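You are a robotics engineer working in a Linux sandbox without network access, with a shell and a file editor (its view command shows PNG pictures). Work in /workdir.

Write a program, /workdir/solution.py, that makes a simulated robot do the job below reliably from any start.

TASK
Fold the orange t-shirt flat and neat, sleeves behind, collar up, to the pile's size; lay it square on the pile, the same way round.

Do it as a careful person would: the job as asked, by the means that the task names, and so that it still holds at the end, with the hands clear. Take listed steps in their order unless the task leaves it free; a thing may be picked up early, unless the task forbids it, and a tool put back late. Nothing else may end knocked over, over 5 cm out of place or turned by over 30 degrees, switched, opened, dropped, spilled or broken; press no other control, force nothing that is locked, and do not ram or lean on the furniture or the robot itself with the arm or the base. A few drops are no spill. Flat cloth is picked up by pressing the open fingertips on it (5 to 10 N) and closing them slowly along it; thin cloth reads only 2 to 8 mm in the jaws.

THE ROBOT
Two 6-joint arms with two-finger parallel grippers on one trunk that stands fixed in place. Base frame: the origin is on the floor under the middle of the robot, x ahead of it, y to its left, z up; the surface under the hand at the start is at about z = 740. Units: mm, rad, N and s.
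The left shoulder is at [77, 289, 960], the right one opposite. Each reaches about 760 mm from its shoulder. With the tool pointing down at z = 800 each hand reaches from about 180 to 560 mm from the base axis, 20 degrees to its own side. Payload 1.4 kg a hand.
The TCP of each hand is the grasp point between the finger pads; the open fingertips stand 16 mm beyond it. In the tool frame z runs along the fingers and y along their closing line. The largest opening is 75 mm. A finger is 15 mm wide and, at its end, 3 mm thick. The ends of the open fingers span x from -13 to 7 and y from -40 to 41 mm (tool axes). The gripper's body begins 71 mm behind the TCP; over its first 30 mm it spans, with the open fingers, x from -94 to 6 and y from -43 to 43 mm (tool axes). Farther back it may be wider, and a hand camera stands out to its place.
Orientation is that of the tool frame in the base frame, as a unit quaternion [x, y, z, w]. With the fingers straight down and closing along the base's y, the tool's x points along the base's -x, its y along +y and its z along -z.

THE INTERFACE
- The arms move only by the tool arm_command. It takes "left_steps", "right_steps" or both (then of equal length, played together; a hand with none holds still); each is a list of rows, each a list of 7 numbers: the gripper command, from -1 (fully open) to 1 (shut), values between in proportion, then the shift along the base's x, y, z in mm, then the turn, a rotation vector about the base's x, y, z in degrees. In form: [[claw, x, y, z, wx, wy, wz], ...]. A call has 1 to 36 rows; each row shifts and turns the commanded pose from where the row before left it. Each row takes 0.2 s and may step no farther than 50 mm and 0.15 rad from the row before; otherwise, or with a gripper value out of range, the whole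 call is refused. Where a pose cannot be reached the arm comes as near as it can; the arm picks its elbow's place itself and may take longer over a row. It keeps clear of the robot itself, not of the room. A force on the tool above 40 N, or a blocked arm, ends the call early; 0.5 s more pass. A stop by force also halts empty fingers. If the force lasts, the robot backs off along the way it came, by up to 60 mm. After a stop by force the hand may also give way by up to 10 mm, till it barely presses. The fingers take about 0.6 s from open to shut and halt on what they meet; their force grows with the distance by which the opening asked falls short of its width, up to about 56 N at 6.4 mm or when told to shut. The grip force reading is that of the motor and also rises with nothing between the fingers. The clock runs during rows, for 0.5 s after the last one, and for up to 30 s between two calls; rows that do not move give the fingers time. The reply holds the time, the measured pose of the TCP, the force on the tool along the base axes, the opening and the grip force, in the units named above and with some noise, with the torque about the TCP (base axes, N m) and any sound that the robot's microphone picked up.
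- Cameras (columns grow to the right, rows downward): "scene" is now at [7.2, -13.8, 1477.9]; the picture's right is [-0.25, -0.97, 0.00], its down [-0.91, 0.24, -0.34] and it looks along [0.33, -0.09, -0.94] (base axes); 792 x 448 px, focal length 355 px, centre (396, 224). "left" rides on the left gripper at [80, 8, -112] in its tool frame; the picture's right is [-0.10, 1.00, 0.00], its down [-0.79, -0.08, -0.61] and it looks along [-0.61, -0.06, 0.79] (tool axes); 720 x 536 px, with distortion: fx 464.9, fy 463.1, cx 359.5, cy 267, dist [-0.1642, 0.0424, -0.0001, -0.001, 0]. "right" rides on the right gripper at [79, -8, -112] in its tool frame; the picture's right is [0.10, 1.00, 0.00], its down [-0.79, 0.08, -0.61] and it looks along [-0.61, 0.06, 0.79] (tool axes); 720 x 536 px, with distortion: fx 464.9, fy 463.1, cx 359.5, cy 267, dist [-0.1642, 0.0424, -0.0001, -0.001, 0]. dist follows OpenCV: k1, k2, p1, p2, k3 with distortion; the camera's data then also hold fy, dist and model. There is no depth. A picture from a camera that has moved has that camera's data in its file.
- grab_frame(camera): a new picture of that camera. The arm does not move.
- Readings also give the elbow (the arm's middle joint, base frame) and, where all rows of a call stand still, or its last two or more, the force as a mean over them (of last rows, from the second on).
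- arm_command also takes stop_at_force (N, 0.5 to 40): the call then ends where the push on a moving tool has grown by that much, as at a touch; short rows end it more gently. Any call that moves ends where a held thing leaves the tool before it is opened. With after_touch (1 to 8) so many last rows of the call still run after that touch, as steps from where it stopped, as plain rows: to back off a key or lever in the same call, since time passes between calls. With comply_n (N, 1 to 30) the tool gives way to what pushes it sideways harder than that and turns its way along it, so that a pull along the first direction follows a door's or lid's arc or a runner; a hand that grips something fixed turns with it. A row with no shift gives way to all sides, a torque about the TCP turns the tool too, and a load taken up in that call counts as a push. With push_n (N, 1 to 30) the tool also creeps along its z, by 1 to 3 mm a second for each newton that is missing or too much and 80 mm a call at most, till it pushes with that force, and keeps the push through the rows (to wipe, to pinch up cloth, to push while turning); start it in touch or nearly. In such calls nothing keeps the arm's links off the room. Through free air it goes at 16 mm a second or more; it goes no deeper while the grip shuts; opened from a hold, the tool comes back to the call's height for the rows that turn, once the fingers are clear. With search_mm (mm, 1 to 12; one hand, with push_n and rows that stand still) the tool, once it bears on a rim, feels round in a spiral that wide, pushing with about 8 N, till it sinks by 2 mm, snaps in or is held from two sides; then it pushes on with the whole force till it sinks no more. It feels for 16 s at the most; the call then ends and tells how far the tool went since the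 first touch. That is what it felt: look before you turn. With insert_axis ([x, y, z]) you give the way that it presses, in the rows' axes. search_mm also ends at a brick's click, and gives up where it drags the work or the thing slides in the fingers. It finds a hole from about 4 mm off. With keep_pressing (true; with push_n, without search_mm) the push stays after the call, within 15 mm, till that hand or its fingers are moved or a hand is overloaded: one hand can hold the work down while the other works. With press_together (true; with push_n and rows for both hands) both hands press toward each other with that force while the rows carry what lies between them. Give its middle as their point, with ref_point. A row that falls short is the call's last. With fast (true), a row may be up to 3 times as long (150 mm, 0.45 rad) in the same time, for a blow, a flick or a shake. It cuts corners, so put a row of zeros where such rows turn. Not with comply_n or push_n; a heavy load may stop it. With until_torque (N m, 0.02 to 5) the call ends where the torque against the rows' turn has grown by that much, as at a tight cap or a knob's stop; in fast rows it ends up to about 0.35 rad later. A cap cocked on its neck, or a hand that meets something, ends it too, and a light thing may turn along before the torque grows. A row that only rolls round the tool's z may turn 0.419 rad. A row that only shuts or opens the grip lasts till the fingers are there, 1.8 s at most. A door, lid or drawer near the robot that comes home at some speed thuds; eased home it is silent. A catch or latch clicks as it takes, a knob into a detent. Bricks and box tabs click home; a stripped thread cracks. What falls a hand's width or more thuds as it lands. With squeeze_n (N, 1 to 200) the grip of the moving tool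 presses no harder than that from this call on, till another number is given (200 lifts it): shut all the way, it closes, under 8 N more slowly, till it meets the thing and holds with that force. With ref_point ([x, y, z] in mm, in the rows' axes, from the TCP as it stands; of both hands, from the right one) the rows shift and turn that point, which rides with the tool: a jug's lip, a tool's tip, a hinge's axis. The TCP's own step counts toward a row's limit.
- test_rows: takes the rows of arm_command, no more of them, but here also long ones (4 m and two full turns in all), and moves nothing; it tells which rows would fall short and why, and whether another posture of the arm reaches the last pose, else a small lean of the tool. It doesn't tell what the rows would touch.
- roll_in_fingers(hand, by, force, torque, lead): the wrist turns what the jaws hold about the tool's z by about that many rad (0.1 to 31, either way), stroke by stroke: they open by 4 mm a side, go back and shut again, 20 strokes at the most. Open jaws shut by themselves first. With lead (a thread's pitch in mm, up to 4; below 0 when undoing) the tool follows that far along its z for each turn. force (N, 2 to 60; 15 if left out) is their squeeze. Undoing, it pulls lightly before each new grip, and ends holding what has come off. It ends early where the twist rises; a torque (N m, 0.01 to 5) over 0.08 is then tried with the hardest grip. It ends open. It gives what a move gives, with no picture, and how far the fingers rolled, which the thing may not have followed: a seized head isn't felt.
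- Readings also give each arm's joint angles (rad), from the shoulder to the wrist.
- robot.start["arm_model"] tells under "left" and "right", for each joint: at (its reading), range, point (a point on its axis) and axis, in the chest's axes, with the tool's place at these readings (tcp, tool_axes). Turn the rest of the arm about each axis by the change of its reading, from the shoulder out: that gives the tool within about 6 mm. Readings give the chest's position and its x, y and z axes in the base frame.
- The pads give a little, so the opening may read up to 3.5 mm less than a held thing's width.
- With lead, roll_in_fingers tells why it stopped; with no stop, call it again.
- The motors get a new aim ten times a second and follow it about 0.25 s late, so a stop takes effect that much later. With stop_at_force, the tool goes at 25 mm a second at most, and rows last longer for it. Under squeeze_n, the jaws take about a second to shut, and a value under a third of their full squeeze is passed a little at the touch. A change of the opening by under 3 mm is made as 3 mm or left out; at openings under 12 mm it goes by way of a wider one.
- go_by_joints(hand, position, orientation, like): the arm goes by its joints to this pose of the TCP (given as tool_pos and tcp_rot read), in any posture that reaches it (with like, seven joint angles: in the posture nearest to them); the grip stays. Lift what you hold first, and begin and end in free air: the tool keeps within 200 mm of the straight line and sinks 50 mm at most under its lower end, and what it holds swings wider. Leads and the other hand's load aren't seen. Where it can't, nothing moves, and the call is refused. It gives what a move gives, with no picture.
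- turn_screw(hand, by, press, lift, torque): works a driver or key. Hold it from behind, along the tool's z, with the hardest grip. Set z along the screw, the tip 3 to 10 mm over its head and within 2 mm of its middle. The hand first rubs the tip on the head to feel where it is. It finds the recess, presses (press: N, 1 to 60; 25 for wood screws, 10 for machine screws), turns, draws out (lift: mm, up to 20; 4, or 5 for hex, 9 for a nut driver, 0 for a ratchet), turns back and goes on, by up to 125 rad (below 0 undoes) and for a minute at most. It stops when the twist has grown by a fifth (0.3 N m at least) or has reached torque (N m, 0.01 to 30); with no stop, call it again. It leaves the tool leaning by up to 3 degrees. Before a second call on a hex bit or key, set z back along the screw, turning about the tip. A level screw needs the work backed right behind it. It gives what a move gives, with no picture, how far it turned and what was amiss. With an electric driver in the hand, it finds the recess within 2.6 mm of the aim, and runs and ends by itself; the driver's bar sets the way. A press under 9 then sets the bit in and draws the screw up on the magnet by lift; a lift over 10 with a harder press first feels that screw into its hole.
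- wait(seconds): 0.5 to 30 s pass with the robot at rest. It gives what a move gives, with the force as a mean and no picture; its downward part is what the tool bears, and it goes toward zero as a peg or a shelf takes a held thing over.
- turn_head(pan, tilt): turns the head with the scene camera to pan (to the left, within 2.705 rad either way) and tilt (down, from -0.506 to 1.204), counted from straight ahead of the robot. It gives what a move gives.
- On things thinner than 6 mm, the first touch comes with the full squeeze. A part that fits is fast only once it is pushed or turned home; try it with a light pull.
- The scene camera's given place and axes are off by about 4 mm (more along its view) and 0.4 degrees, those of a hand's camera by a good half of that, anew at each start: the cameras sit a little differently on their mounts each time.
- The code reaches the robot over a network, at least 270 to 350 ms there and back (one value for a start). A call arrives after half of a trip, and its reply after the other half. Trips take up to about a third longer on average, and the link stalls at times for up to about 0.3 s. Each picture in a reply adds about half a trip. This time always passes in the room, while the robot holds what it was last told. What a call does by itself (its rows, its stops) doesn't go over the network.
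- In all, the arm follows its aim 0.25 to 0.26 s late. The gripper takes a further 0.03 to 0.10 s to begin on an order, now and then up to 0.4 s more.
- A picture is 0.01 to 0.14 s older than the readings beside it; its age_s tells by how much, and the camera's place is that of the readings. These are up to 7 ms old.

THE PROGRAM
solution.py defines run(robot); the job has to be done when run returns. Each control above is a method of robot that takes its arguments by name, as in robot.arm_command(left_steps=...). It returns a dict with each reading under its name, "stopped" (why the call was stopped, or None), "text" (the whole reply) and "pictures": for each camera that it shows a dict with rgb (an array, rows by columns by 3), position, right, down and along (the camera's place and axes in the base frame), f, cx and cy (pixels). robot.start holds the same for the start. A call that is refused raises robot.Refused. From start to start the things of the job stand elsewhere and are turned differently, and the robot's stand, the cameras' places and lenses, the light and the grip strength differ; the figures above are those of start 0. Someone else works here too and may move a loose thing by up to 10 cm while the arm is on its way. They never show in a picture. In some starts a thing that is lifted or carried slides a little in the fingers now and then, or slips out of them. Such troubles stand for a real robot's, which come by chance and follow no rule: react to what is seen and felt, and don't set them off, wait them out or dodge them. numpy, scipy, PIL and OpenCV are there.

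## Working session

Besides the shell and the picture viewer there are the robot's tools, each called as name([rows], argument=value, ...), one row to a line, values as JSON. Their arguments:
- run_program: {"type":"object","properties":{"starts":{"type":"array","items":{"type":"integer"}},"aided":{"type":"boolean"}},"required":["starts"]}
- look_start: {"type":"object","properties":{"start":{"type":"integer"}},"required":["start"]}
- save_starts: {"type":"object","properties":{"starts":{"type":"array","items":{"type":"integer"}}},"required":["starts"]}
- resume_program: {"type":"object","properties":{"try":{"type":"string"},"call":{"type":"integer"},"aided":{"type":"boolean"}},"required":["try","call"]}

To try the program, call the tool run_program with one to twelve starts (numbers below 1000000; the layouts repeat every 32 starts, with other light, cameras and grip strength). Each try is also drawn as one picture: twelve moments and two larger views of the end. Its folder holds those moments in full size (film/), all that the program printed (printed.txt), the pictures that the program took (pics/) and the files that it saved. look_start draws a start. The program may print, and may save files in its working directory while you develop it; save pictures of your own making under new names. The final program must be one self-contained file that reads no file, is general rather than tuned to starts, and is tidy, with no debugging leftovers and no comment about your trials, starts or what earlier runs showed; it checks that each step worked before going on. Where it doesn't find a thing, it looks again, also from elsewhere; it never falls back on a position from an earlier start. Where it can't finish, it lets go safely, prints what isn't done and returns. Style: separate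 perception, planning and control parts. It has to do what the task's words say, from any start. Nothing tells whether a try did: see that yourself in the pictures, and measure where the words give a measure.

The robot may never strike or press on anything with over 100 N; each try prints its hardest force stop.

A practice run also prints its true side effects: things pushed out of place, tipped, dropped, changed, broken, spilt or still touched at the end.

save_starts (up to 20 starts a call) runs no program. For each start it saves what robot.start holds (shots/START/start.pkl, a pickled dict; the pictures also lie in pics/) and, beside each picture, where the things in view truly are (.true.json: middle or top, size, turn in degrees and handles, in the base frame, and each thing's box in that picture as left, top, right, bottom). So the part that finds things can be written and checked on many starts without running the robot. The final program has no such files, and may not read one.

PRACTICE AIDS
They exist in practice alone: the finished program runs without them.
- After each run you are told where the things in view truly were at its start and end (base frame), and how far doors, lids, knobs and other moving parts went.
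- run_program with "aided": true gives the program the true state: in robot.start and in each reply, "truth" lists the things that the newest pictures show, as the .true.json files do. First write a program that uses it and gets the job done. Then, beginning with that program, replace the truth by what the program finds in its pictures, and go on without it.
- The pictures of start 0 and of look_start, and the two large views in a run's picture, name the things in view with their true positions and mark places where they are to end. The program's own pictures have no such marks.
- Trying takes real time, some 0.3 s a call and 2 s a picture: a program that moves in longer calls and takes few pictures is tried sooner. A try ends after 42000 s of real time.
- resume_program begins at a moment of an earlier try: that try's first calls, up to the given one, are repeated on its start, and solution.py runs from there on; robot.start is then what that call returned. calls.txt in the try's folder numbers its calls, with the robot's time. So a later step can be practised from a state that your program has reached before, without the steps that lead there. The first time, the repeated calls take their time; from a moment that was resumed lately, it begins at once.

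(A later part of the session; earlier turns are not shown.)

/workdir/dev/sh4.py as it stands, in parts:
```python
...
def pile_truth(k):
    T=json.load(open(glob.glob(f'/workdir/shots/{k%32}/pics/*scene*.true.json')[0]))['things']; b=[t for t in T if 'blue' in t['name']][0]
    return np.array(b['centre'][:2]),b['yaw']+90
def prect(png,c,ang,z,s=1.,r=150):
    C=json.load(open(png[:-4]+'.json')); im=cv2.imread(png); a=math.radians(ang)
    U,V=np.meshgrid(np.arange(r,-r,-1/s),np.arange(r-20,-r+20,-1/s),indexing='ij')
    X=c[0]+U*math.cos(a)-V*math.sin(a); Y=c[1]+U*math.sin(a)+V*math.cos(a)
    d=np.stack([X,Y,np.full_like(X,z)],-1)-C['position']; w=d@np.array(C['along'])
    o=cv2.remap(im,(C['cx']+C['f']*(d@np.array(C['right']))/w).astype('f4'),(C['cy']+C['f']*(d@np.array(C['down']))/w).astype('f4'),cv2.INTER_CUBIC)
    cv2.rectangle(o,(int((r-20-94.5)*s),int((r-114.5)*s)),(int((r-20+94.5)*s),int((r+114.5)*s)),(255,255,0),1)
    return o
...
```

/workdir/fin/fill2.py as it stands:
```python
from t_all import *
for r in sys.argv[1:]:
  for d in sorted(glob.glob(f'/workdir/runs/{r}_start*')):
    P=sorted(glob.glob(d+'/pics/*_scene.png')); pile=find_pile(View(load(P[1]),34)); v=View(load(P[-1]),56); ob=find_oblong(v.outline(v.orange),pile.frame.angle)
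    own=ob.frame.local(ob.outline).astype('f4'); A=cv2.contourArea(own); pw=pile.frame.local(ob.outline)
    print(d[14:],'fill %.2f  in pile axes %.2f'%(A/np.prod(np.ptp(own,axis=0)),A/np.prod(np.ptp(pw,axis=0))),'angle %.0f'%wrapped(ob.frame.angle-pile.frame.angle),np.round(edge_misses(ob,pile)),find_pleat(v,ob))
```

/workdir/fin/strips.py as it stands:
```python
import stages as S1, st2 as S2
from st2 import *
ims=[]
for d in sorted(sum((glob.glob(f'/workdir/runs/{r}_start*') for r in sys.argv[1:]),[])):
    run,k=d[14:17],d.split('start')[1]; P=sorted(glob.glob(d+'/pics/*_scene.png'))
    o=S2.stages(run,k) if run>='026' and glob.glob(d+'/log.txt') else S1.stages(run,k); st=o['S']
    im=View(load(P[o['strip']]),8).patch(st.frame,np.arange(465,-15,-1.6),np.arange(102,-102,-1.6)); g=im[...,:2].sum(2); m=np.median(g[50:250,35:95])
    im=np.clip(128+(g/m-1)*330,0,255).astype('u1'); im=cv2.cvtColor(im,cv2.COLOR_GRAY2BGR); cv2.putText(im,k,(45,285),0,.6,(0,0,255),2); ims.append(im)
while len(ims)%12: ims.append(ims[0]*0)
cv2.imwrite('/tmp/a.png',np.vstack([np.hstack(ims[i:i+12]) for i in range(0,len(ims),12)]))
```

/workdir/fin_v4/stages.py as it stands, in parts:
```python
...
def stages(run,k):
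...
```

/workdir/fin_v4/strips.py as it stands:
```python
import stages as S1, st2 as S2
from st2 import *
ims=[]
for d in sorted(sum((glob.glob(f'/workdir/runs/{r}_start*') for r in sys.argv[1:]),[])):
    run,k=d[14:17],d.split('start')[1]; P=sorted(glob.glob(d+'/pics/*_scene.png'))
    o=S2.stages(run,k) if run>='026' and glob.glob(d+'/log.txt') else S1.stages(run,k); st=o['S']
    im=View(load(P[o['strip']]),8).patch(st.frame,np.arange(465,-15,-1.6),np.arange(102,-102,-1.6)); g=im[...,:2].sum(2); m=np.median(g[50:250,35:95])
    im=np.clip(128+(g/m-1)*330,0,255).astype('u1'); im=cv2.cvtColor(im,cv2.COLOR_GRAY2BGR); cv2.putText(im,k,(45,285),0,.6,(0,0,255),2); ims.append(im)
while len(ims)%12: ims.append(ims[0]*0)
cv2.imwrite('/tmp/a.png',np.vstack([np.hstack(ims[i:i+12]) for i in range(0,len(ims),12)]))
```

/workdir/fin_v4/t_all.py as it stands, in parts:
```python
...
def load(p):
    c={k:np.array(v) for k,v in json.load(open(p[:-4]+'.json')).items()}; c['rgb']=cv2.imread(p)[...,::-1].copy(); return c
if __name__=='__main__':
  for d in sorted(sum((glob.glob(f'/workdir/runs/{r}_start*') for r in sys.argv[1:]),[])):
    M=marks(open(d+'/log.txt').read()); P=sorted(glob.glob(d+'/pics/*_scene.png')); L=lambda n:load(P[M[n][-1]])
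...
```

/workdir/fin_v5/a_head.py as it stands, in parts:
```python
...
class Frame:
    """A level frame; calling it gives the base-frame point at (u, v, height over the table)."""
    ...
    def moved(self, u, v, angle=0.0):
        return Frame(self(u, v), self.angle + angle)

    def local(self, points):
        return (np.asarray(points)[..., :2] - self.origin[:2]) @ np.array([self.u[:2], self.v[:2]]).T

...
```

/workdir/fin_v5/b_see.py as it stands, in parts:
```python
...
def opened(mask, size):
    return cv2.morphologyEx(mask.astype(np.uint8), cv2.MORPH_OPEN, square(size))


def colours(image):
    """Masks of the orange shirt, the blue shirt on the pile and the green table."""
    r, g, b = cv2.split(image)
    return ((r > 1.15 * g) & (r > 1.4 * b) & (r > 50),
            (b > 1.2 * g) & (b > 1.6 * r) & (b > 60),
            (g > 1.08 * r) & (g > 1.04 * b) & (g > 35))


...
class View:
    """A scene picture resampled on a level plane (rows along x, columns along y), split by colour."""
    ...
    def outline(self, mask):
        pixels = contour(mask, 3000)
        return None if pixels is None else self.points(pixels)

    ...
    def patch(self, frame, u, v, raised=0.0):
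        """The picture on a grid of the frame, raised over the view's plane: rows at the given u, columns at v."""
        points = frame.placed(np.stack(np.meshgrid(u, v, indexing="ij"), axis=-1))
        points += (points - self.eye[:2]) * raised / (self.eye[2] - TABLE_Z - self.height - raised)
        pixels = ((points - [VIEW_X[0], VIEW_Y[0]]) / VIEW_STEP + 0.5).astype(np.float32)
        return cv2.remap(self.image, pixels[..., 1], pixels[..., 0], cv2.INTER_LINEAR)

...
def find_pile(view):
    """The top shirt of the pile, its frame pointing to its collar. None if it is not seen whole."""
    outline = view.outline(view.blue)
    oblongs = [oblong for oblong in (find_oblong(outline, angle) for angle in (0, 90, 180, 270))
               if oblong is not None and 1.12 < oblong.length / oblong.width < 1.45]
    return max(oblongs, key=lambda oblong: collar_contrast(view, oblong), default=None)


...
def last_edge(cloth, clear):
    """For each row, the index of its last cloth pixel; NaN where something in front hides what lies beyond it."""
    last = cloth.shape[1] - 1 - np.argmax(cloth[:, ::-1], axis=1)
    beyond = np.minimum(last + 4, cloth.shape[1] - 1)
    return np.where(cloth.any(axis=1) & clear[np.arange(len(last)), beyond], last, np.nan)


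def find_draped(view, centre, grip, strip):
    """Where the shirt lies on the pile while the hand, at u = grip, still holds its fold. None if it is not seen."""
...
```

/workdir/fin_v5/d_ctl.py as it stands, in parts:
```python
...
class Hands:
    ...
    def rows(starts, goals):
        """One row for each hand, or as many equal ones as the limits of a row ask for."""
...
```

run_program(starts=[111,112,113,114,115,116,117,118,119,120,121,122])

```text
start 111: the program ran to its end; ended at 123 s after 65 calls; force stops 0; side effects: none; picture: runs/033_start111/film.png
truly, at the start (base frame, mm): orange t-shirt middle [501.0, 125.0, 742.0], its own corners (two of the hem, then the upper outer ends) [[269.0, 290.0, 742.0], [271.0, -43.0, 742.0], [618.0, -127.0, 743.0], [614.0, 378.0, 743.0]], the middle of its top edge [704.0, 126.0, 742.0], 100% lying open; folded blue t-shirt middle [437.0, -388.0, 771.0], turned -96.0 degrees; folded white t-shirt middle [436.0, -390.0, 750.0], turned -98.0 degrees
truly, at the end (base frame, mm): orange t-shirt middle [427.0, -384.0, 795.0], its own corners (two of the hem, then the upper outer ends) [[513.0, -392.0, 794.0], [504.0, -404.0, 790.0], [497.0, -334.0, 800.0], [499.0, -413.0, 793.0]], the middle of its top edge [536.0, -406.0, 783.0], 26% lying open; folded blue t-shirt middle [437.0, -388.0, 771.0], turned -96.0 degrees; folded white t-shirt middle [436.0, -390.0, 750.0], turned -98.0 degrees
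The shirt is folded and lies on the pile: against the pile its length differs by 5 mm, its width by -8 mm, its edges by up to 6 mm and its direction by -2 degrees; it fills 85% of its rectangle

start 112: the program ran to its end; ended at 135 s after 70 calls; force stops 0; side effects: none; picture: runs/033_start112/film.png
truly, at the start (base frame, mm): orange t-shirt middle [462.0, 126.0, 742.0], its own corners (two of the hem, then the upper outer ends) [[201.0, 240.0, 742.0], [271.0, -85.0, 742.0], [627.0, -96.0, 743.0], [521.0, 397.0, 743.0]], the middle of its top edge [660.0, 169.0, 742.0], 100% lying open; folded blue t-shirt middle [321.0, -301.0, 771.0], turned -78.0 degrees; folded white t-shirt middle [320.0, -292.0, 750.0], turned -80.0 degrees
truly, at the end (base frame, mm): orange t-shirt middle [314.0, -304.0, 795.0], its own corners (two of the hem, then the upper outer ends) [[401.0, -296.0, 801.0], [398.0, -288.0, 796.0], [362.0, -238.0, 798.0], [380.0, -336.0, 797.0]], the middle of its top edge [423.0, -289.0, 787.0], 26% lying open; folded blue t-shirt middle [321.0, -302.0, 771.0], turned -78.0 degrees; folded white t-shirt middle [320.0, -292.0, 750.0], turned -80.0 degrees
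truly, parts that move: washing machine start button slides from 0 (shut) to 2 (open) mm: -0 at the start, -0 to -0 on the way, -0 at the end
The shirt is folded and lies on the pile: against the pile its length differs by 3 mm, its width by 9 mm, its edges by up to 6 mm and its direction by 1 degrees; it fills 82% of its rectangle

start 113: the program ran to its end; ended at 124 s after 65 calls; force stops 0; side effects: none; picture: runs/033_start113/film.png
truly, at the start (base frame, mm): orange t-shirt middle [461.0, 68.0, 742.0], its own corners (two of the hem, then the upper outer ends) [[258.0, 268.0, 742.0], [207.0, -61.0, 742.0], [536.0, -199.0, 743.0], [613.0, 300.0, 743.0]], the middle of its top edge [662.0, 37.0, 742.0], 100% lying open; folded blue t-shirt middle [331.0, -351.0, 771.0], turned -116.0 degrees; folded white t-shirt middle [330.0, -342.0, 750.0], turned -119.0 degrees
truly, at the end (base frame, mm): orange t-shirt middle [316.0, -353.0, 795.0], its own corners (two of the hem, then the upper outer ends) [[368.0, -418.0, 797.0], [384.0, -410.0, 789.0], [399.0, -338.0, 798.0], [359.0, -417.0, 797.0]], the middle of its top edge [399.0, -424.0, 783.0], 27% lying open; folded blue t-shirt middle [331.0, -351.0, 771.0], turned -116.0 degrees; folded white t-shirt middle [330.0, -342.0, 750.0], turned -119.0 degrees
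The shirt is folded and lies on the pile: against the pile its length differs by 16 mm, its width by 16 mm, its edges by up to 21 mm and its direction by -9 degrees; it fills 80% of its rectangle

start 114: the program ran to its end; ended at 156 s after 79 calls; force stops 0; side effects: none; picture: runs/033_start114/film.png
truly, at the start (base frame, mm): orange t-shirt middle [434.0, -56.0, 742.0], its own corners (two of the hem, then the upper outer ends) [[206.0, 114.0, 742.0], [200.0, -219.0, 742.0], [544.0, -311.0, 743.0], [553.0, 194.0, 743.0]], the middle of its top edge [637.0, -60.0, 742.0], 100% lying open; folded blue t-shirt middle [405.0, -476.0, 771.0], turned -113.0 degrees; folded white t-shirt middle [403.0, -467.0, 750.0], turned -115.0 degrees
truly, at the end (base frame, mm): orange t-shirt middle [395.0, -471.0, 795.0], its own corners (two of the hem, then the upper outer ends) [[457.0, -513.0, 794.0], [457.0, -514.0, 789.0], [464.0, -463.0, 803.0], [444.0, -547.0, 793.0]], the middle of its top edge [498.0, -527.0, 783.0], 27% lying open; folded blue t-shirt middle [405.0, -476.0, 771.0], turned -113.0 degrees; folded white t-shirt middle [403.0, -467.0, 750.0], turned -115.0 degrees
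The shirt is folded and lies on the pile: against the pile its length differs by 18 mm, its width by -1 mm, its edges by up to 12 mm and its direction by -2 degrees; it fills 84% of its rectangle

start 115: the program ran to its end; ended at 141 s after 73 calls; force stops 0; side effects: none; picture: runs/033_start115/film.png
truly, at the start (base frame, mm): orange t-shirt middle [404.0, 3.0, 742.0], its own corners (two of the hem, then the upper outer ends) [[172.0, 168.0, 742.0], [173.0, -165.0, 742.0], [520.0, -249.0, 743.0], [518.0, 256.0, 743.0]], the middle of its top edge [607.0, 4.0, 742.0], 100% lying open; folded blue t-shirt middle [302.0, -484.0, 771.0], turned -81.0 degrees; folded white t-shirt middle [302.0, -475.0, 750.0], turned -84.0 degrees
truly, at the end (base frame, mm): orange t-shirt middle [289.0, -494.0, 795.0], its own corners (two of the hem, then the upper outer ends) [[388.0, -485.0, 797.0], [366.0, -490.0, 796.0], [340.0, -438.0, 799.0], [350.0, -485.0, 795.0]], the middle of its top edge [398.0, -478.0, 806.0], 24% lying open; folded blue t-shirt middle [302.0, -484.0, 771.0], turned -81.0 degrees; folded white t-shirt middle [302.0, -475.0, 750.0], turned -84.0 degrees
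The shirt is folded and lies on the pile: against the pile its length differs by 1 mm, its width by -6 mm, its edges by up to 11 mm and its direction by -2 degrees; it fills 86% of its rectangle

start 116: the program ran to its end; ended at 154 s after 78 calls; force stops 0; side effects: none; picture: runs/033_start116/film.png
truly, at the start (base frame, mm): orange t-shirt middle [441.0, 70.0, 742.0], its own corners (two of the hem, then the upper outer ends) [[221.0, 252.0, 742.0], [199.0, -80.0, 742.0], [539.0, -189.0, 743.0], [573.0, 315.0, 743.0]], the middle of its top edge [644.0, 57.0, 742.0], 100% lying open; folded blue t-shirt middle [411.0, -372.0, 771.0], turned -66.0 degrees; folded white t-shirt middle [408.0, -371.0, 750.0], turned -69.0 degrees
truly, at the end (base frame, mm): orange t-shirt middle [398.0, -378.0, 796.0], its own corners (two of the hem, then the upper outer ends) [[476.0, -344.0, 798.0], [449.0, -329.0, 791.0], [441.0, -304.0, 795.0], [462.0, -393.0, 793.0]], the middle of its top edge [495.0, -335.0, 783.0], 26% lying open; folded blue t-shirt middle [411.0, -372.0, 771.0], turned -66.0 degrees; folded white t-shirt middle [408.0, -371.0, 750.0], turned -69.0 degrees
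truly, parts that move: washing machine start button slides from 0 (shut) to 2 (open) mm: -0 at the start, -0 to -0 on the way, -0 at the end
The shirt is folded and lies on the pile: against the pile its length differs by 4 mm, its width by 3 mm, its edges by up to 9 mm and its direction by 5 degrees; it fills 82% of its rectangle

start 117: the program ran to its end; ended at 157 s after 77 calls; force stops 0; side effects: none; picture: runs/033_start117/film.png
truly, at the start (base frame, mm): orange t-shirt middle [463.0, 86.0, 742.0], its own corners (two of the hem, then the upper outer ends) [[307.0, 324.0, 742.0], [187.0, 14.0, 742.0], [479.0, -191.0, 743.0], [661.0, 280.0, 743.0]], the middle of its top edge [652.0, 12.0, 742.0], 100% lying open; folded blue t-shirt middle [414.0, -378.0, 771.0], turned -103.0 degrees; folded white t-shirt middle [412.0, -376.0, 750.0], turned -106.0 degrees
truly, at the end (base frame, mm): orange t-shirt middle [407.0, -381.0, 795.0], its own corners (two of the hem, then the upper outer ends) [[504.0, -422.0, 791.0], [485.0, -412.0, 792.0], [490.0, -352.0, 797.0], [445.0, -434.0, 793.0]], the middle of its top edge [507.0, -414.0, 798.0], 25% lying open; folded blue t-shirt middle [414.0, -378.0, 771.0], turned -103.0 degrees; folded white t-shirt middle [412.0, -376.0, 750.0], turned -106.0 degrees
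The shirt is folded and lies on the pile: against the pile its length differs by 5 mm, its width by 15 mm, its edges by up to 18 mm and its direction by -5 degrees; it fills 80% of its rectangle

start 118: the program ran to its end; ended at 166 s after 83 calls; force stops 0; side effects: none; picture: runs/033_start118/film.png
truly, at the start (base frame, mm): orange t-shirt middle [449.0, 69.0, 742.0], its own corners (two of the hem, then the upper outer ends) [[246.0, 269.0, 742.0], [195.0, -60.0, 742.0], [524.0, -198.0, 743.0], [601.0, 301.0, 743.0]], the middle of its top edge [650.0, 38.0, 742.0], 100% lying open; folded blue t-shirt middle [321.0, -323.0, 771.0], turned -84.0 degrees; folded white t-shirt middle [321.0, -316.0, 750.0], turned -87.0 degrees
truly, at the end (base frame, mm): orange t-shirt middle [318.0, -324.0, 795.0], its own corners (two of the hem, then the upper outer ends) [[395.0, -342.0, 795.0], [397.0, -313.0, 790.0], [365.0, -242.0, 795.0], [409.0, -349.0, 791.0]], the middle of its top edge [419.0, -315.0, 783.0], 25% lying open; folded blue t-shirt middle [321.0, -323.0, 771.0], turned -84.0 degrees; folded white t-shirt middle [321.0, -316.0, 750.0], turned -87.0 degrees
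truly, parts that move: washing machine start button slides from 0 (shut) to 2 (open) mm: -0 at the start, -0 to -0 on the way, -0 at the end
The shirt is folded and lies on the pile: against the pile its length differs by 7 mm, its width by -2 mm, its edges by up to 10 mm and its direction by 3 degrees; it fills 79% of its rectangle

start 119: the program ran to its end; ended at 156 s after 79 calls; force stops 0; side effects: none; picture: runs/033_start119/film.png
truly, at the start (base frame, mm): orange t-shirt middle [565.0, 100.0, 742.0], its own corners (two of the hem, then the upper outer ends) [[336.0, 270.0, 742.0], [331.0, -63.0, 742.0], [676.0, -154.0, 743.0], [684.0, 350.0, 743.0]], the middle of its top edge [768.0, 97.0, 742.0], 100% lying open; folded blue t-shirt middle [519.0, -370.0, 771.0], turned -103.0 degrees; folded white t-shirt middle [517.0, -369.0, 750.0], turned -105.0 degrees
truly, at the end (base frame, mm): orange t-shirt middle [508.0, -372.0, 796.0], its own corners (two of the hem, then the upper outer ends) [[596.0, -413.0, 802.0], [597.0, -397.0, 793.0], [565.0, -333.0, 792.0], [539.0, -438.0, 794.0]], the middle of its top edge [610.0, -415.0, 799.0], 24% lying open; folded blue t-shirt middle [519.0, -370.0, 771.0], turned -103.0 degrees; folded white t-shirt middle [517.0, -369.0, 750.0], turned -105.0 degrees
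The shirt is folded and lies on the pile: against the pile its length differs by 9 mm, its width by -10 mm, its edges by up to 14 mm and its direction by -3 degrees; it fills 84% of its rectangle

start 120: the program ran to its end; ended at 124 s after 66 calls; force stops 0; side effects: none; picture: runs/033_start120/film.png
truly, at the start (base frame, mm): orange t-shirt middle [471.0, 95.0, 742.0], its own corners (two of the hem, then the upper outer ends) [[231.0, 249.0, 742.0], [249.0, -84.0, 742.0], [599.0, -151.0, 743.0], [572.0, 353.0, 743.0]], the middle of its top edge [674.0, 106.0, 742.0], 100% lying open; folded blue t-shirt middle [413.0, -346.0, 771.0], turned -94.0 degrees; folded white t-shirt middle [411.0, -346.0, 750.0], turned -97.0 degrees
truly, at the end (base frame, mm): orange t-shirt middle [417.0, -350.0, 796.0], its own corners (two of the hem, then the upper outer ends) [[486.0, -373.0, 793.0], [478.0, -383.0, 791.0], [489.0, -287.0, 795.0], [482.0, -399.0, 787.0]], the middle of its top edge [524.0, -351.0, 765.0], 25% lying open; folded blue t-shirt middle [403.0, -345.0, 771.0], turned -96.0 degrees; folded white t-shirt middle [408.0, -347.0, 750.0], turned -97.0 degrees
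The shirt is folded and lies on the pile: against the pile its length differs by -1 mm, its width by -0 mm, its edges by up to 8 mm and its direction by 1 degrees; it fills 77% of its rectangle

start 121: the program ran to its end; ended at 136 s after 72 calls; force stops 0; side effects: none; picture: runs/033_start121/film.png
truly, at the start (base frame, mm): orange t-shirt middle [434.0, 24.0, 742.0], its own corners (two of the hem, then the upper outer ends) [[230.0, 223.0, 742.0], [180.0, -106.0, 742.0], [510.0, -243.0, 743.0], [585.0, 256.0, 743.0]], the middle of its top edge [635.0, -7.0, 742.0], 100% lying open; folded blue t-shirt middle [324.0, -404.0, 771.0], turned -107.0 degrees; folded white t-shirt middle [322.0, -400.0, 750.0], turned -109.0 degrees
truly, at the end (base frame, mm): orange t-shirt middle [316.0, -412.0, 794.0], its own corners (two of the hem, then the upper outer ends) [[401.0, -452.0, 792.0], [387.0, -443.0, 791.0], [393.0, -371.0, 790.0], [387.0, -460.0, 796.0]], the middle of its top edge [412.0, -459.0, 786.0], 27% lying open; folded blue t-shirt middle [324.0, -404.0, 771.0], turned -107.0 degrees; folded white t-shirt middle [322.0, -400.0, 750.0], turned -109.0 degrees
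Not done: the shirt does not lie neatly on the pile: against the pile its length differs by 8 mm, its width by 20 mm, its edges by up to 19 mm and its direction by -0 degrees; it fills 76% of its rectangle

start 122: the program ran to its end; ended at 127 s after 66 calls; force stops 0; side effects: none; picture: runs/033_start122/film.png
truly, at the start (base frame, mm): orange t-shirt middle [463.0, 97.0, 742.0], its own corners (two of the hem, then the upper outer ends) [[217.0, 241.0, 742.0], [249.0, -90.0, 742.0], [602.0, -143.0, 743.0], [553.0, 360.0, 743.0]], the middle of its top edge [665.0, 117.0, 742.0], 100% lying open; folded blue t-shirt middle [390.0, -316.0, 771.0], turned -76.0 degrees; folded white t-shirt middle [389.0, -307.0, 750.0], turned -78.0 degrees
truly, at the end (base frame, mm): orange t-shirt middle [378.0, -327.0, 795.0], its own corners (two of the hem, then the upper outer ends) [[458.0, -334.0, 801.0], [463.0, -315.0, 791.0], [418.0, -259.0, 798.0], [434.0, -326.0, 796.0]], the middle of its top edge [485.0, -317.0, 788.0], 25% lying open; folded blue t-shirt middle [390.0, -316.0, 771.0], turned -76.0 degrees; folded white t-shirt middle [389.0, -307.0, 750.0], turned -78.0 degrees
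The shirt is folded and lies on the pile: against the pile its length differs by 0 mm, its width by -7 mm, its edges by up to 12 mm and its direction by -1 degrees; it fills 84% of its rectangle
```

```bash
cd /workdir/dev; python sh4.py "[('033',k,-1,795) for k in range(111,123)]" /tmp/s2.png; cd ../fin; python fill2.py 033 | cut -c1-110; python strips.py 033; cat stages.py
```

```text
033_start111 fill 0.85  in pile axes 0.84 angle -2 [ 2. -2.  3. -6.] None
033_start112 fill 0.82  in pile axes 0.83 angle 1 [-3.  5.  6.  4.] None
033_start113 fill 0.80  in pile axes 0.74 angle -9 [13. 21.  3. -4.] None
033_start114 fill 0.84  in pile axes 0.83 angle -2 [12.  2.  6. -4.] None
033_start115 fill 0.86  in pile axes 0.86 angle -2 [  5.   5.  -4. -11.] None
033_start116 fill 0.82  in pile axes 0.82 angle 5 [ 5. -6. -1.  9.] None
033_start117 fill 0.80  in pile axes 0.77 angle -5 [ 0. 18.  4. -3.] None
033_start118 fill 0.79  in pile axes 0.80 angle 3 [-3. -8. 10.  7.] None
033_start119 fill 0.84  in pile axes 0.83 angle -3 [  1.   4.   7. -14.] None
033_start120 fill 0.77  in pile axes 0.78 angle 1 [-8. -2.  8.  2.] None
033_start121 fill 0.76  in pile axes 0.75 angle -0 [ 5. 20.  3.  0.] None
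033_start122 fill 0.84  in pile axes 0.84 angle -1 [  4.   5.  -4. -12.] None
# stages.py RUN starts: turned / one side / strip / draped / end, rectified
from t_all import *
def stages(run,k):
    P=sorted(glob.glob(f'/workdir/runs/{run}_start{k}/pics/*_scene.png')); C=[load(p) for p in P]
    s0=find_shirt(View(C[2],2),None); o={'pile':find_pile(View(C[1],34))}; s=None
    for i,c in enumerate(C[3:],3):
        if 'half' not in o:
            t=find_shirt(View(c,2),s0)
            if t and abs(t.frame.angle-90)<15 and ('turned' not in o or np.linalg.norm(t.frame.origin-s.frame.origin)>15): o['turned']=i; s=t; continue
            if s and (h:=find_half_folded(View(c,4),s)) and not t: o['half']=i; o['H']=h
        elif 'strip' not in o:
            if (st:=find_strip(View(c,8),s)): o['strip']=i; o['S']=st
    o['shirt']=s; o['C']=C
    return o
if __name__=='__main__':
    run=sys.argv[1]; rows=[]
    for k in sys.argv[2:]:
        o=stages(run,k); C=o['C']; s=o['shirt']; z=1.45; u=np.arange(470,-20,-z); ims=[]
        ims.append(View(C[o['turned']],2).patch(s.frame,u,np.arange(200,-200,-z)))
        ims.append(View(C[o['half']],4).patch(o['H'].frame,u,np.arange(125,-125,-z)))
        ims.append(View(C[o['strip']],8).patch(o['S'].frame,u,np.arange(115,-115,-z)))
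        p=o['pile']; e=[View(C[i],56).patch(p.frame,np.linspace(270,-40,len(u)//2),np.linspace(125,-125,136)) for i in(-2,-1)]
        ims.append(np.vstack(e+[np.zeros((len(u)%2,136,3))]))
        im=np.hstack(ims).astype('u1')[...,::-1].copy(); cv2.putText(im,k,(4,20),0,.7,(0,0,0),2); rows.append(im)
        print(k,'A',np.polyval(o['H'].fold,[400,26]),'mid',o['S'].middle,'chest',o['S'].chest,'print %.0f'%o['S'].centre)
    if len(rows)%2: rows.append(rows[0]*0)
    cv2.imwrite('/tmp/a.png',np.vstack([np.hstack(rows[i:i+2]) for i in range(0,len(rows),2)]))
```

View /tmp/s2.png

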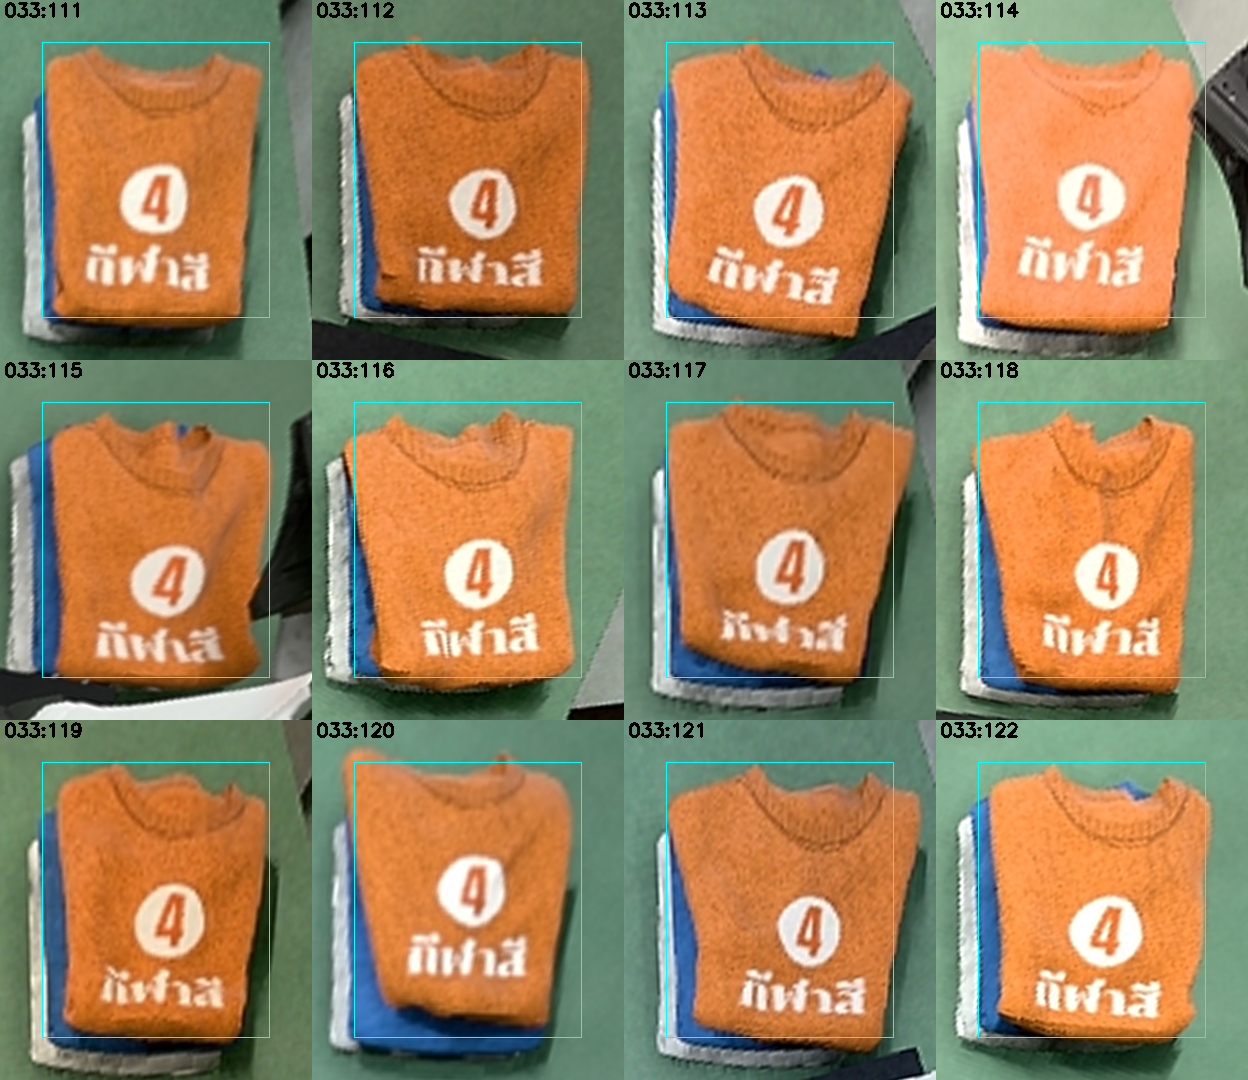

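```bash
cd /workdir/fin; python stages.py 033 111 112 113 114 115 116 117 118 119 120 121 122 ; python stages.py 033 113 117 118 120 121 111 >/dev/null
```

```text
111 A [79. 59.] mid [ 76. -76.] chest [ 85. -86.] print 7
112 A [83. 65.] mid [ 82. -82.] chest [ 94. -93.] print -1
113 A [88. 66.] mid [ 79. -79.] chest [ 94. -92.] print 1
114 A [85. 63.] mid [ 79. -77.] chest [ 86. -87.] print 8
115 A [82. 66.] mid [ 77. -77.] chest [ 88. -87.] print 4
116 A [84. 79.] mid [ 80. -79.] chest [ 91. -91.] print 1
117 A [84. 71.] mid [ 81. -81.] chest [ 93. -89.] print -5
118 A [95. 64.] mid [ 75. -72.] chest [ 85. -87.] print 2
119 A [94. 61.] mid [ 76. -75.] chest [ 87. -84.] print -4
120 A [82. 55.] mid [ 78. -80.] chest [ 90. -86.] print 2
121 A [89. 61.] mid [ 75. -76.] chest [ 93. -87.] print -4
122 A [85. 63.] mid [ 78. -77.] chest [ 93. -88.] print 5
```

View /tmp/a.png

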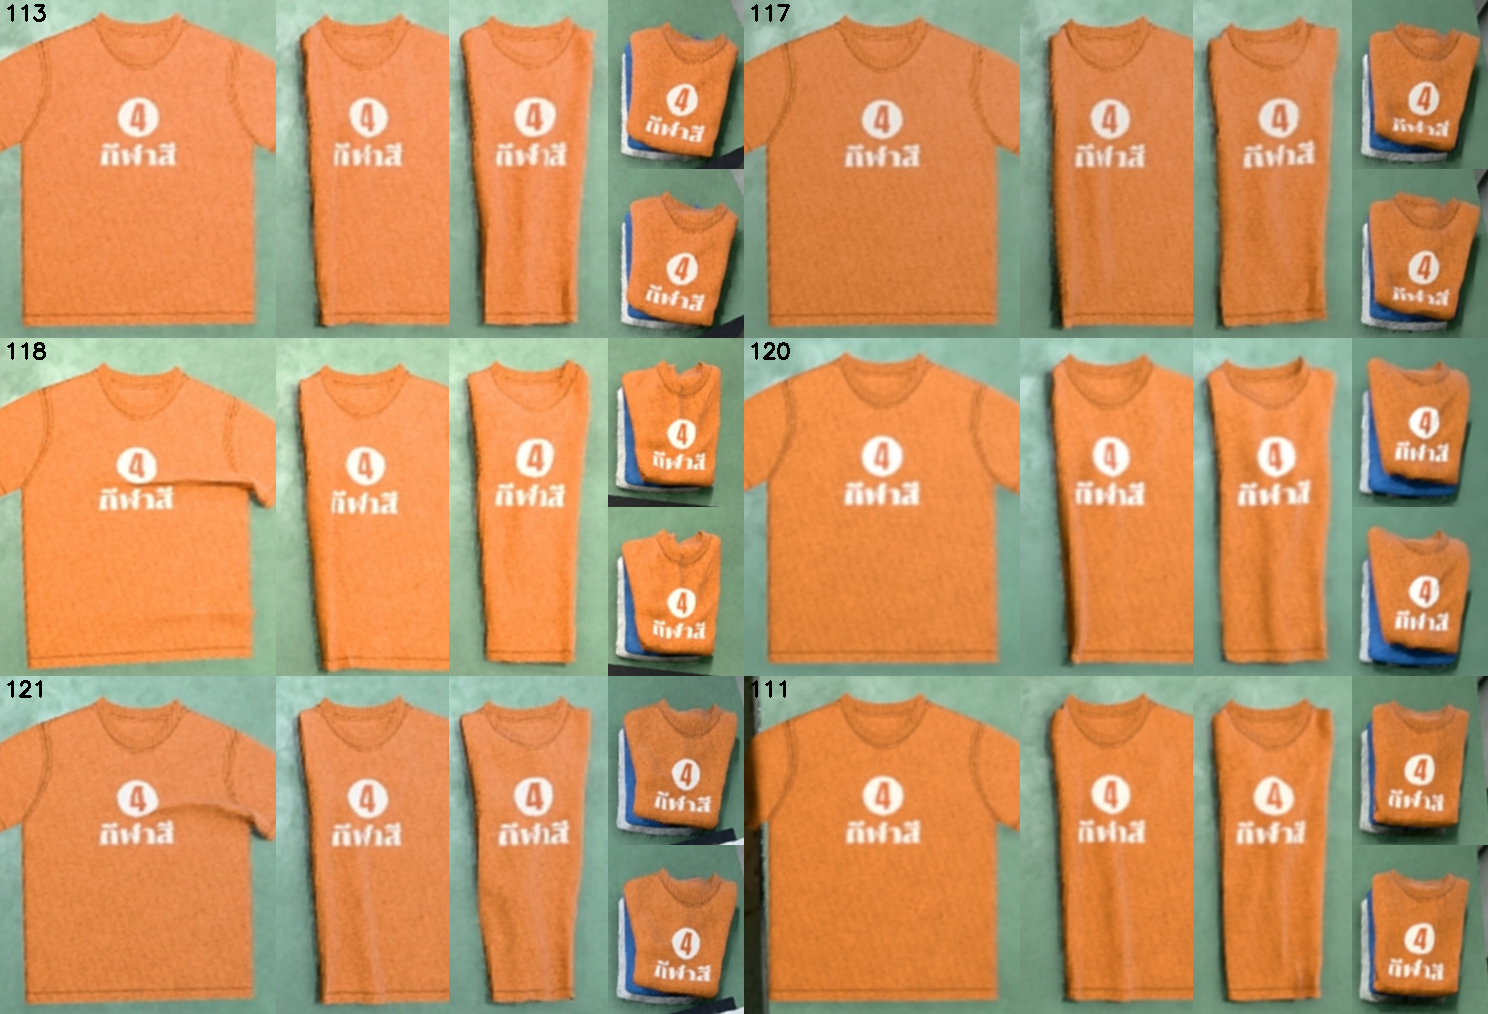

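```bash
cd /workdir/fin; cat > last.py <<'EOF'
# last.py RUN starts: the last scene pictures in the pile's true frame
from t_all import *
from sh4 import pile_truth,prect
from stages import stages
run=sys.argv[1]; rows=[]
for k in sys.argv[2:]:
    P=sorted(glob.glob(f'/workdir/runs/{run}_start{k}/pics/*_scene.png')); c,a=pile_truth(int(k)); o=stages(run,k); s=o['strip']; st=o['S']
    pile=find_pile(View(load(P[s+1]),34)); cen=pile.frame.moved(pile.length/2,0); grip=27-(st.length/2+11-33)/2
    idx=list(range(s+5,len(P)-1))[:6]; ims=[]
    for i in idx:
        im=prect(P[i],c,a,795,.85,150); cv2.putText(im,f'{k}:{i}',(12,12),0,.45,(0,0,0),1); ims.append(im)
    print(k,[np.array(d) if (d:=find_draped(View(load(P[i]),56),cen,grip,st)) else None for i in idx[:-2]],'pile L %.0f'%pile.length,Frame(c,a).local(cen.origin))
    rows.append(np.hstack(ims))
W=max(r.shape[1] for r in rows); cv2.imwrite('/tmp/a.png',np.vstack([np.pad(r,((0,0),(0,W-r.shape[1]),(0,0))) for r in rows]))
EOF
python last.py 033 120 113 117 118 121
```

```text
120 [array([118.,  -0., -17.])] pile L 220 [3. 6.]
113 [array([116., -15., -17.])] pile L 221 [-3.  5.]
117 [array([130.,  -6., -18.])] pile L 219 [-3. -0.]
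118 [array([122., -18., -27.]), array([126.,   2.,  -5.])] pile L 214 [-17.  -1.]
121 [array([116., -10., -14.])] pile L 218 [-7. -4.]
```

View /tmp/a.png

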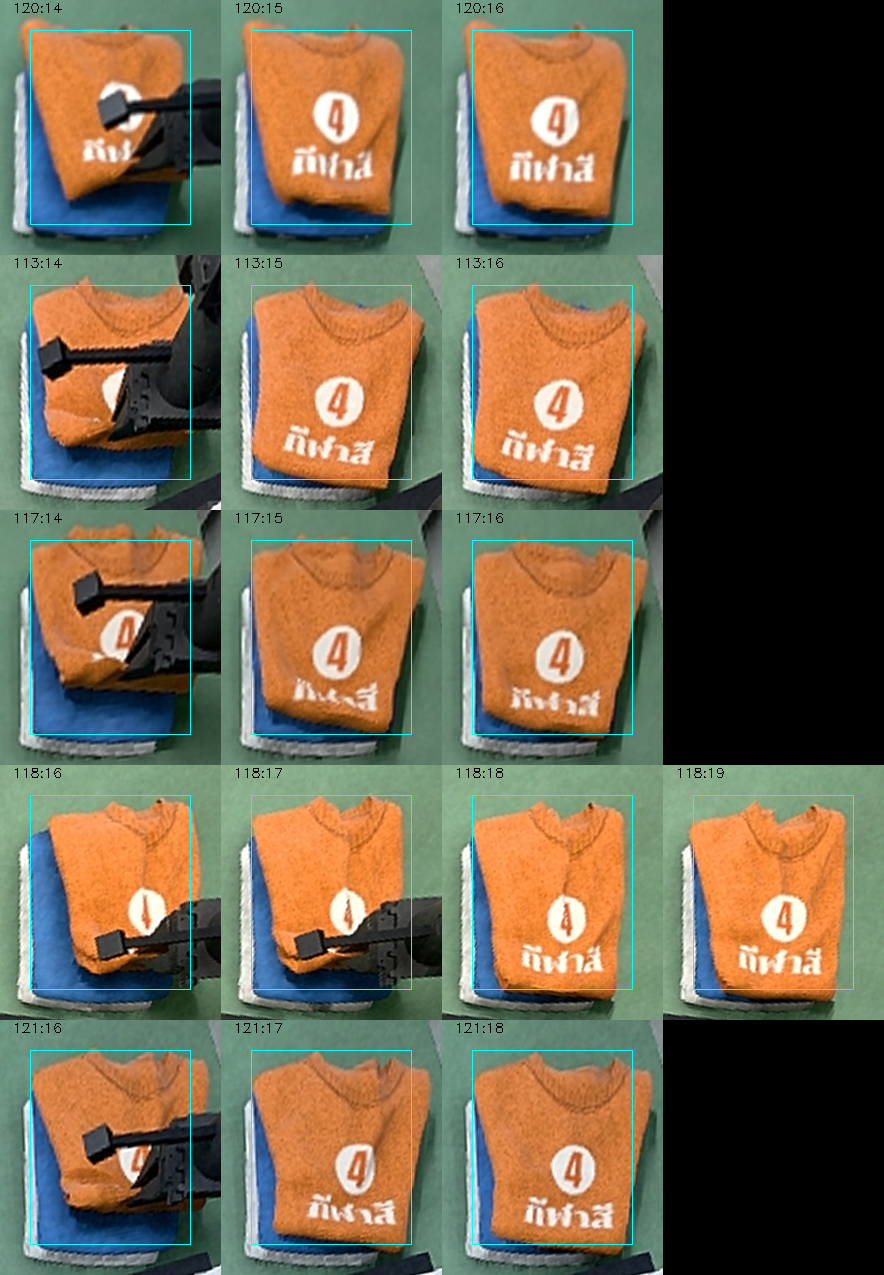

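```bash
cd /workdir/fin; cat > cal3.py <<'EOF'
from t_all import *
from sh4 import pile_truth
from stages import stages
import pickle
from multiprocessing import Pool
def one(a):
    run,k=a; o=stages(run,k); C=o['C']; s=o['strip']; st=o['S']
    pile=find_pile(View(C[s+1],34)); cen=pile.frame.moved(pile.length/2,0); grip=27-(st.length/2+11-33)/2
    # the draws: pictures in which the dark hand covers part of the pile
    D=[]
    for i in range(s+5,len(C)-2):
        v=View(C[i],56); im=v.patch(cen,np.arange(-100.,60,2),np.arange(-90.,60,2)); dark=(im.max(2)<70).mean()
        if dark>0.05 and (d:=find_draped(v,cen,grip,st)): D.append((i,d,v))
    if not D: return None
    i,d,v=D[-1]
    u,vv=np.arange(-170.,230,2),np.arange(-120.,121,2); im=v.patch(cen,u,vv); org,bl,tb=colours(im); cl=opened(org,3)>0
    ends=u[-1]-2*last_edge(cl.T[:,::-1],bl.T[:,::-1]); fu=np.nanpercentile(ends,15) if np.isfinite(ends).sum()>5 else np.nan; fm=np.nanmedian(ends) if np.isfinite(ends).sum()>5 else np.nan
    ve=View(C[-1],56); own=cen.local(ve.outline(ve.orange)); U,V=own.T
    def mid(a,b):
        m=(U>a)&(U<b); return (V[m].max()+V[m].min())/2, np.ptp(V[m])
    n0=np.median(U[(np.abs(V)<50)&(U<0)]); nv,nw=mid(n0+10,n0+40); fv,fw=mid(U.max()-70,U.max()-20)
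    return [int(run),int(k),len(D),*D[0][1],*d,fu,fm,np.isfinite(ends).sum(),pile.length,n0,U.max(),nv,nw,fv,fw,np.ptp(st.middle),np.ptp(st.chest),st.length]
if __name__=='__main__':
    J=[(d[14:17],d.split('start')[1]) for r in sys.argv[1:] for d in sorted(glob.glob(f'/workdir/runs/{r}_start*'))]
    R=[]
    for j in J:
        try: r=one(j)
        except Exception as e: print(j,e); continue
        if r: R.append(r)
    R=np.array(R,float); pickle.dump(R,open('/tmp/cal3.pkl','wb'))
    print('run k n | first reach collar fold | last reach collar fold | fu fm cnt pileL | near_u top nv nw fv fw | W chest L')
    for r in R: print(' '.join('%4.0f'%x for x in r))
EOF
python cal3.py 026 027 032 033 2>&1 | grep -v Warn
```

```text
run k n | first reach collar fold | last reach collar fold | fu fm cnt pileL | near_u top nv nw fv fw | W chest L
  26   67    2  130    7   -8  130   10   -4  -74  -72   35  217  -81  129   12  147   22  181  153  180  433
  26   72    1  130    1  -14  130    1  -14  -60  -59   10  218 -106  125    0  160   -7  216  161  188  438
  26   77    1  122   10   -2  122   10   -2  -70  -52   12  212 -110  117    0  160   14  197  156  176  438
  26   78    2  116   19    2  108    9    2  nan  nan    5  217 -121  109    8  166    4  207  164  182  441
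  26   81    1  112   -2   -3  112   -2   -3  -77  -68   39  221 -114  112   -4  165   -4  199  154  184  440
  26   82    2  120   34   21  115   10   -9  -74  -69    6  222 -120  113    3  162    9  199  151  177  441
  26   86    2  122   -5  -18  124    8   -1  nan  nan    4  215 -105  121    8  153   20  182  147  173  434
  26   87    2  120  -13  -19  120   -4   -6  -50  -44    6  212 -101  115   13  146   17  170  146  170  438
  26   89    1  119   -1  -14  119   -1  -14  nan  nan    4  213 -105  114   -5  160   -4  196  156  181  435
  26   94    2  112   18    8  116    8   -2  nan  nan    3  218 -116  108    2  166   11  193  160  187  441
  26   98    1  117    7    1  117    7    1  nan  nan    2  216 -112  113   -0  158  -13  186  154  180  441
  26   99    1  146   17    8  146   17    8  -62  -59   46  216  -66  152   13  158   16  186  153  184  434
  27  100    2  130   23   11  126    5   -7  nan  nan    3  215 -110  119    9  167    1  199  162  180  436
  27  101    2  114    4   -7  108    4    3 -101  -95   12  212 -123  110   16  148   10  186  150  171  442
  27  102    3  128   32   19  132    2  -15  -34  -26    7  220 -112  129    7  138   20  230  171  198  442
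  27  103    1  118    7   -0  118    7   -0  nan  nan    3  213 -109  114    7  161   15  180  152  173  436
  27  104    1  128   -6   -6  128   -6   -6  -58  -52    7  217 -103  123   -3  164   -8  186  158  183  438
  27  105    2  118  -17   -7  118   -7    3  -68  -68    6  222 -120  119   -0  166  -10  200  158  187  437
  27  106    2  118  -10  -15  114   -6   -1  -82  -82    7  214 -116  118   16  159    2  202  155  190  434
  27  107    2  122   14   14  124    0   -6  nan  nan    3  213 -102  118  -14  155  -13  179  152  188  435
  27  108    1  108    9   -6  108    9   -6  -70  -66    9  215 -125  105   11  163    3  200  156  190  438
  27  109    1  114    5    4  114    5    4  nan  nan    4  214 -113  111   -3  159   -2  197  152  180  437
  27  110    3  154   11  -21  142   17   -3  -72  -70   34  216 -101  117   18  140   19  216  163  188  435
  27  131    3  144   43   20  120    9    6  -92  -90   40  215  -91  121    0  148    4  185  150  186  437
  32   79    1  122   -2   -7  122   -2   -7  nan  nan    3  214 -111  115    2  165   -5  184  157  177  443
  32   80    1  126   -7   -9  126   -7   -9  nan  nan    1  215 -111  120    8  170   -4  196  166  181  439
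  32   81    2  124   25  -26  138   11  -22  -73  -71   50  220 -141  118   13  133   17  226  180  193  442
  32   82    1  112   19   12  112   19   12  nan  nan    0  222 -128  109    9  172   15  212  168  186  443
  32   83    1  122    8   17  122    8   17  nan  nan    5  216 -119  120    3  175    9  210  166  186  442
  32   84    2  120  -16  -14  120   -2   -2  nan  nan    4  212 -116  115   21  161    3  173  163  176  441
  32   85    1  124  -10  -10  124  -10  -10  -73  -62   11  217 -101  120   -7  164  -11  198  155  184  435
  32   86    2  128   -3  -19  126    5   -3  -54  -49    6  215 -104  122    2  168    8  188  167  183  441
  32   87    1  114  -12  -19  114  -12  -19  nan  nan    4  212 -112  110   11  165   -2  180  160  177  440
  32   88    1  130   -7  -23  130   -7  -23  nan  nan    5  217 -110  120   -6  152   -6  221  170  191  437
  32   89    1  124   -5  -14  124   -5  -14  nan  nan    4  213 -109  123    3  176   -2  189  168  177  437
  32   90    1  118   10   -2  118   10   -2  nan  nan    0  212 -116  114    4  169   17  193  159  175  440
  33  111    1  114    3   -6  114    3   -6  nan  nan    3  216 -115  116    7  156   -1  179  152  171  436
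  33  112    1  118    2   -2  118    2   -2  nan  nan    3  217 -108  119   -1  168    1  199  164  187  442
  33  113    1  116  -15  -17  116  -15  -17  -76  -72   27  221 -125  119    4  166  -16  200  159  186  446
  33  114    2  116   27   16  118   -0   -3  -78  -74   25  217 -121  119    9  164   -2  185  156  173  435
  33  115    2  134   17   17  136   -4   -1  nan  nan    0  215 -117  109   -4  168   -7  183  155  174  440
  33  116    1  120    4  -10  120    4  -10  -76  -72    6  216 -117  112   -3  168    8  192  159  182  437
  33  117    2  130   -6  -18  118   -5    1 -102  -94   46  219 -107  119    5  157   -9  205  161  182  444
  33  118    2  122  -18  -27  126    2   -5  -72  -68    6  214 -107  122   -1  143    8  184  147  172  438
  33  119    1  128   -7  -16  128   -7  -16  nan  nan    4  214 -111  119   -0  154   -8  175  150  170  442
  33  120    1  118   -0  -17  118   -0  -17  -86  -86    8  220 -100  123   -3  146    3  189  159  176  441
  33  121    1  116  -10  -14  116  -10  -14  nan  nan    3  218 -111  117   -3  161   -8  210  152  180  439
  33  122    1  114   -5   -4  114   -5   -4  -74  -70   11  218 -117  110   -2  162   -7  182  155  180  440
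```

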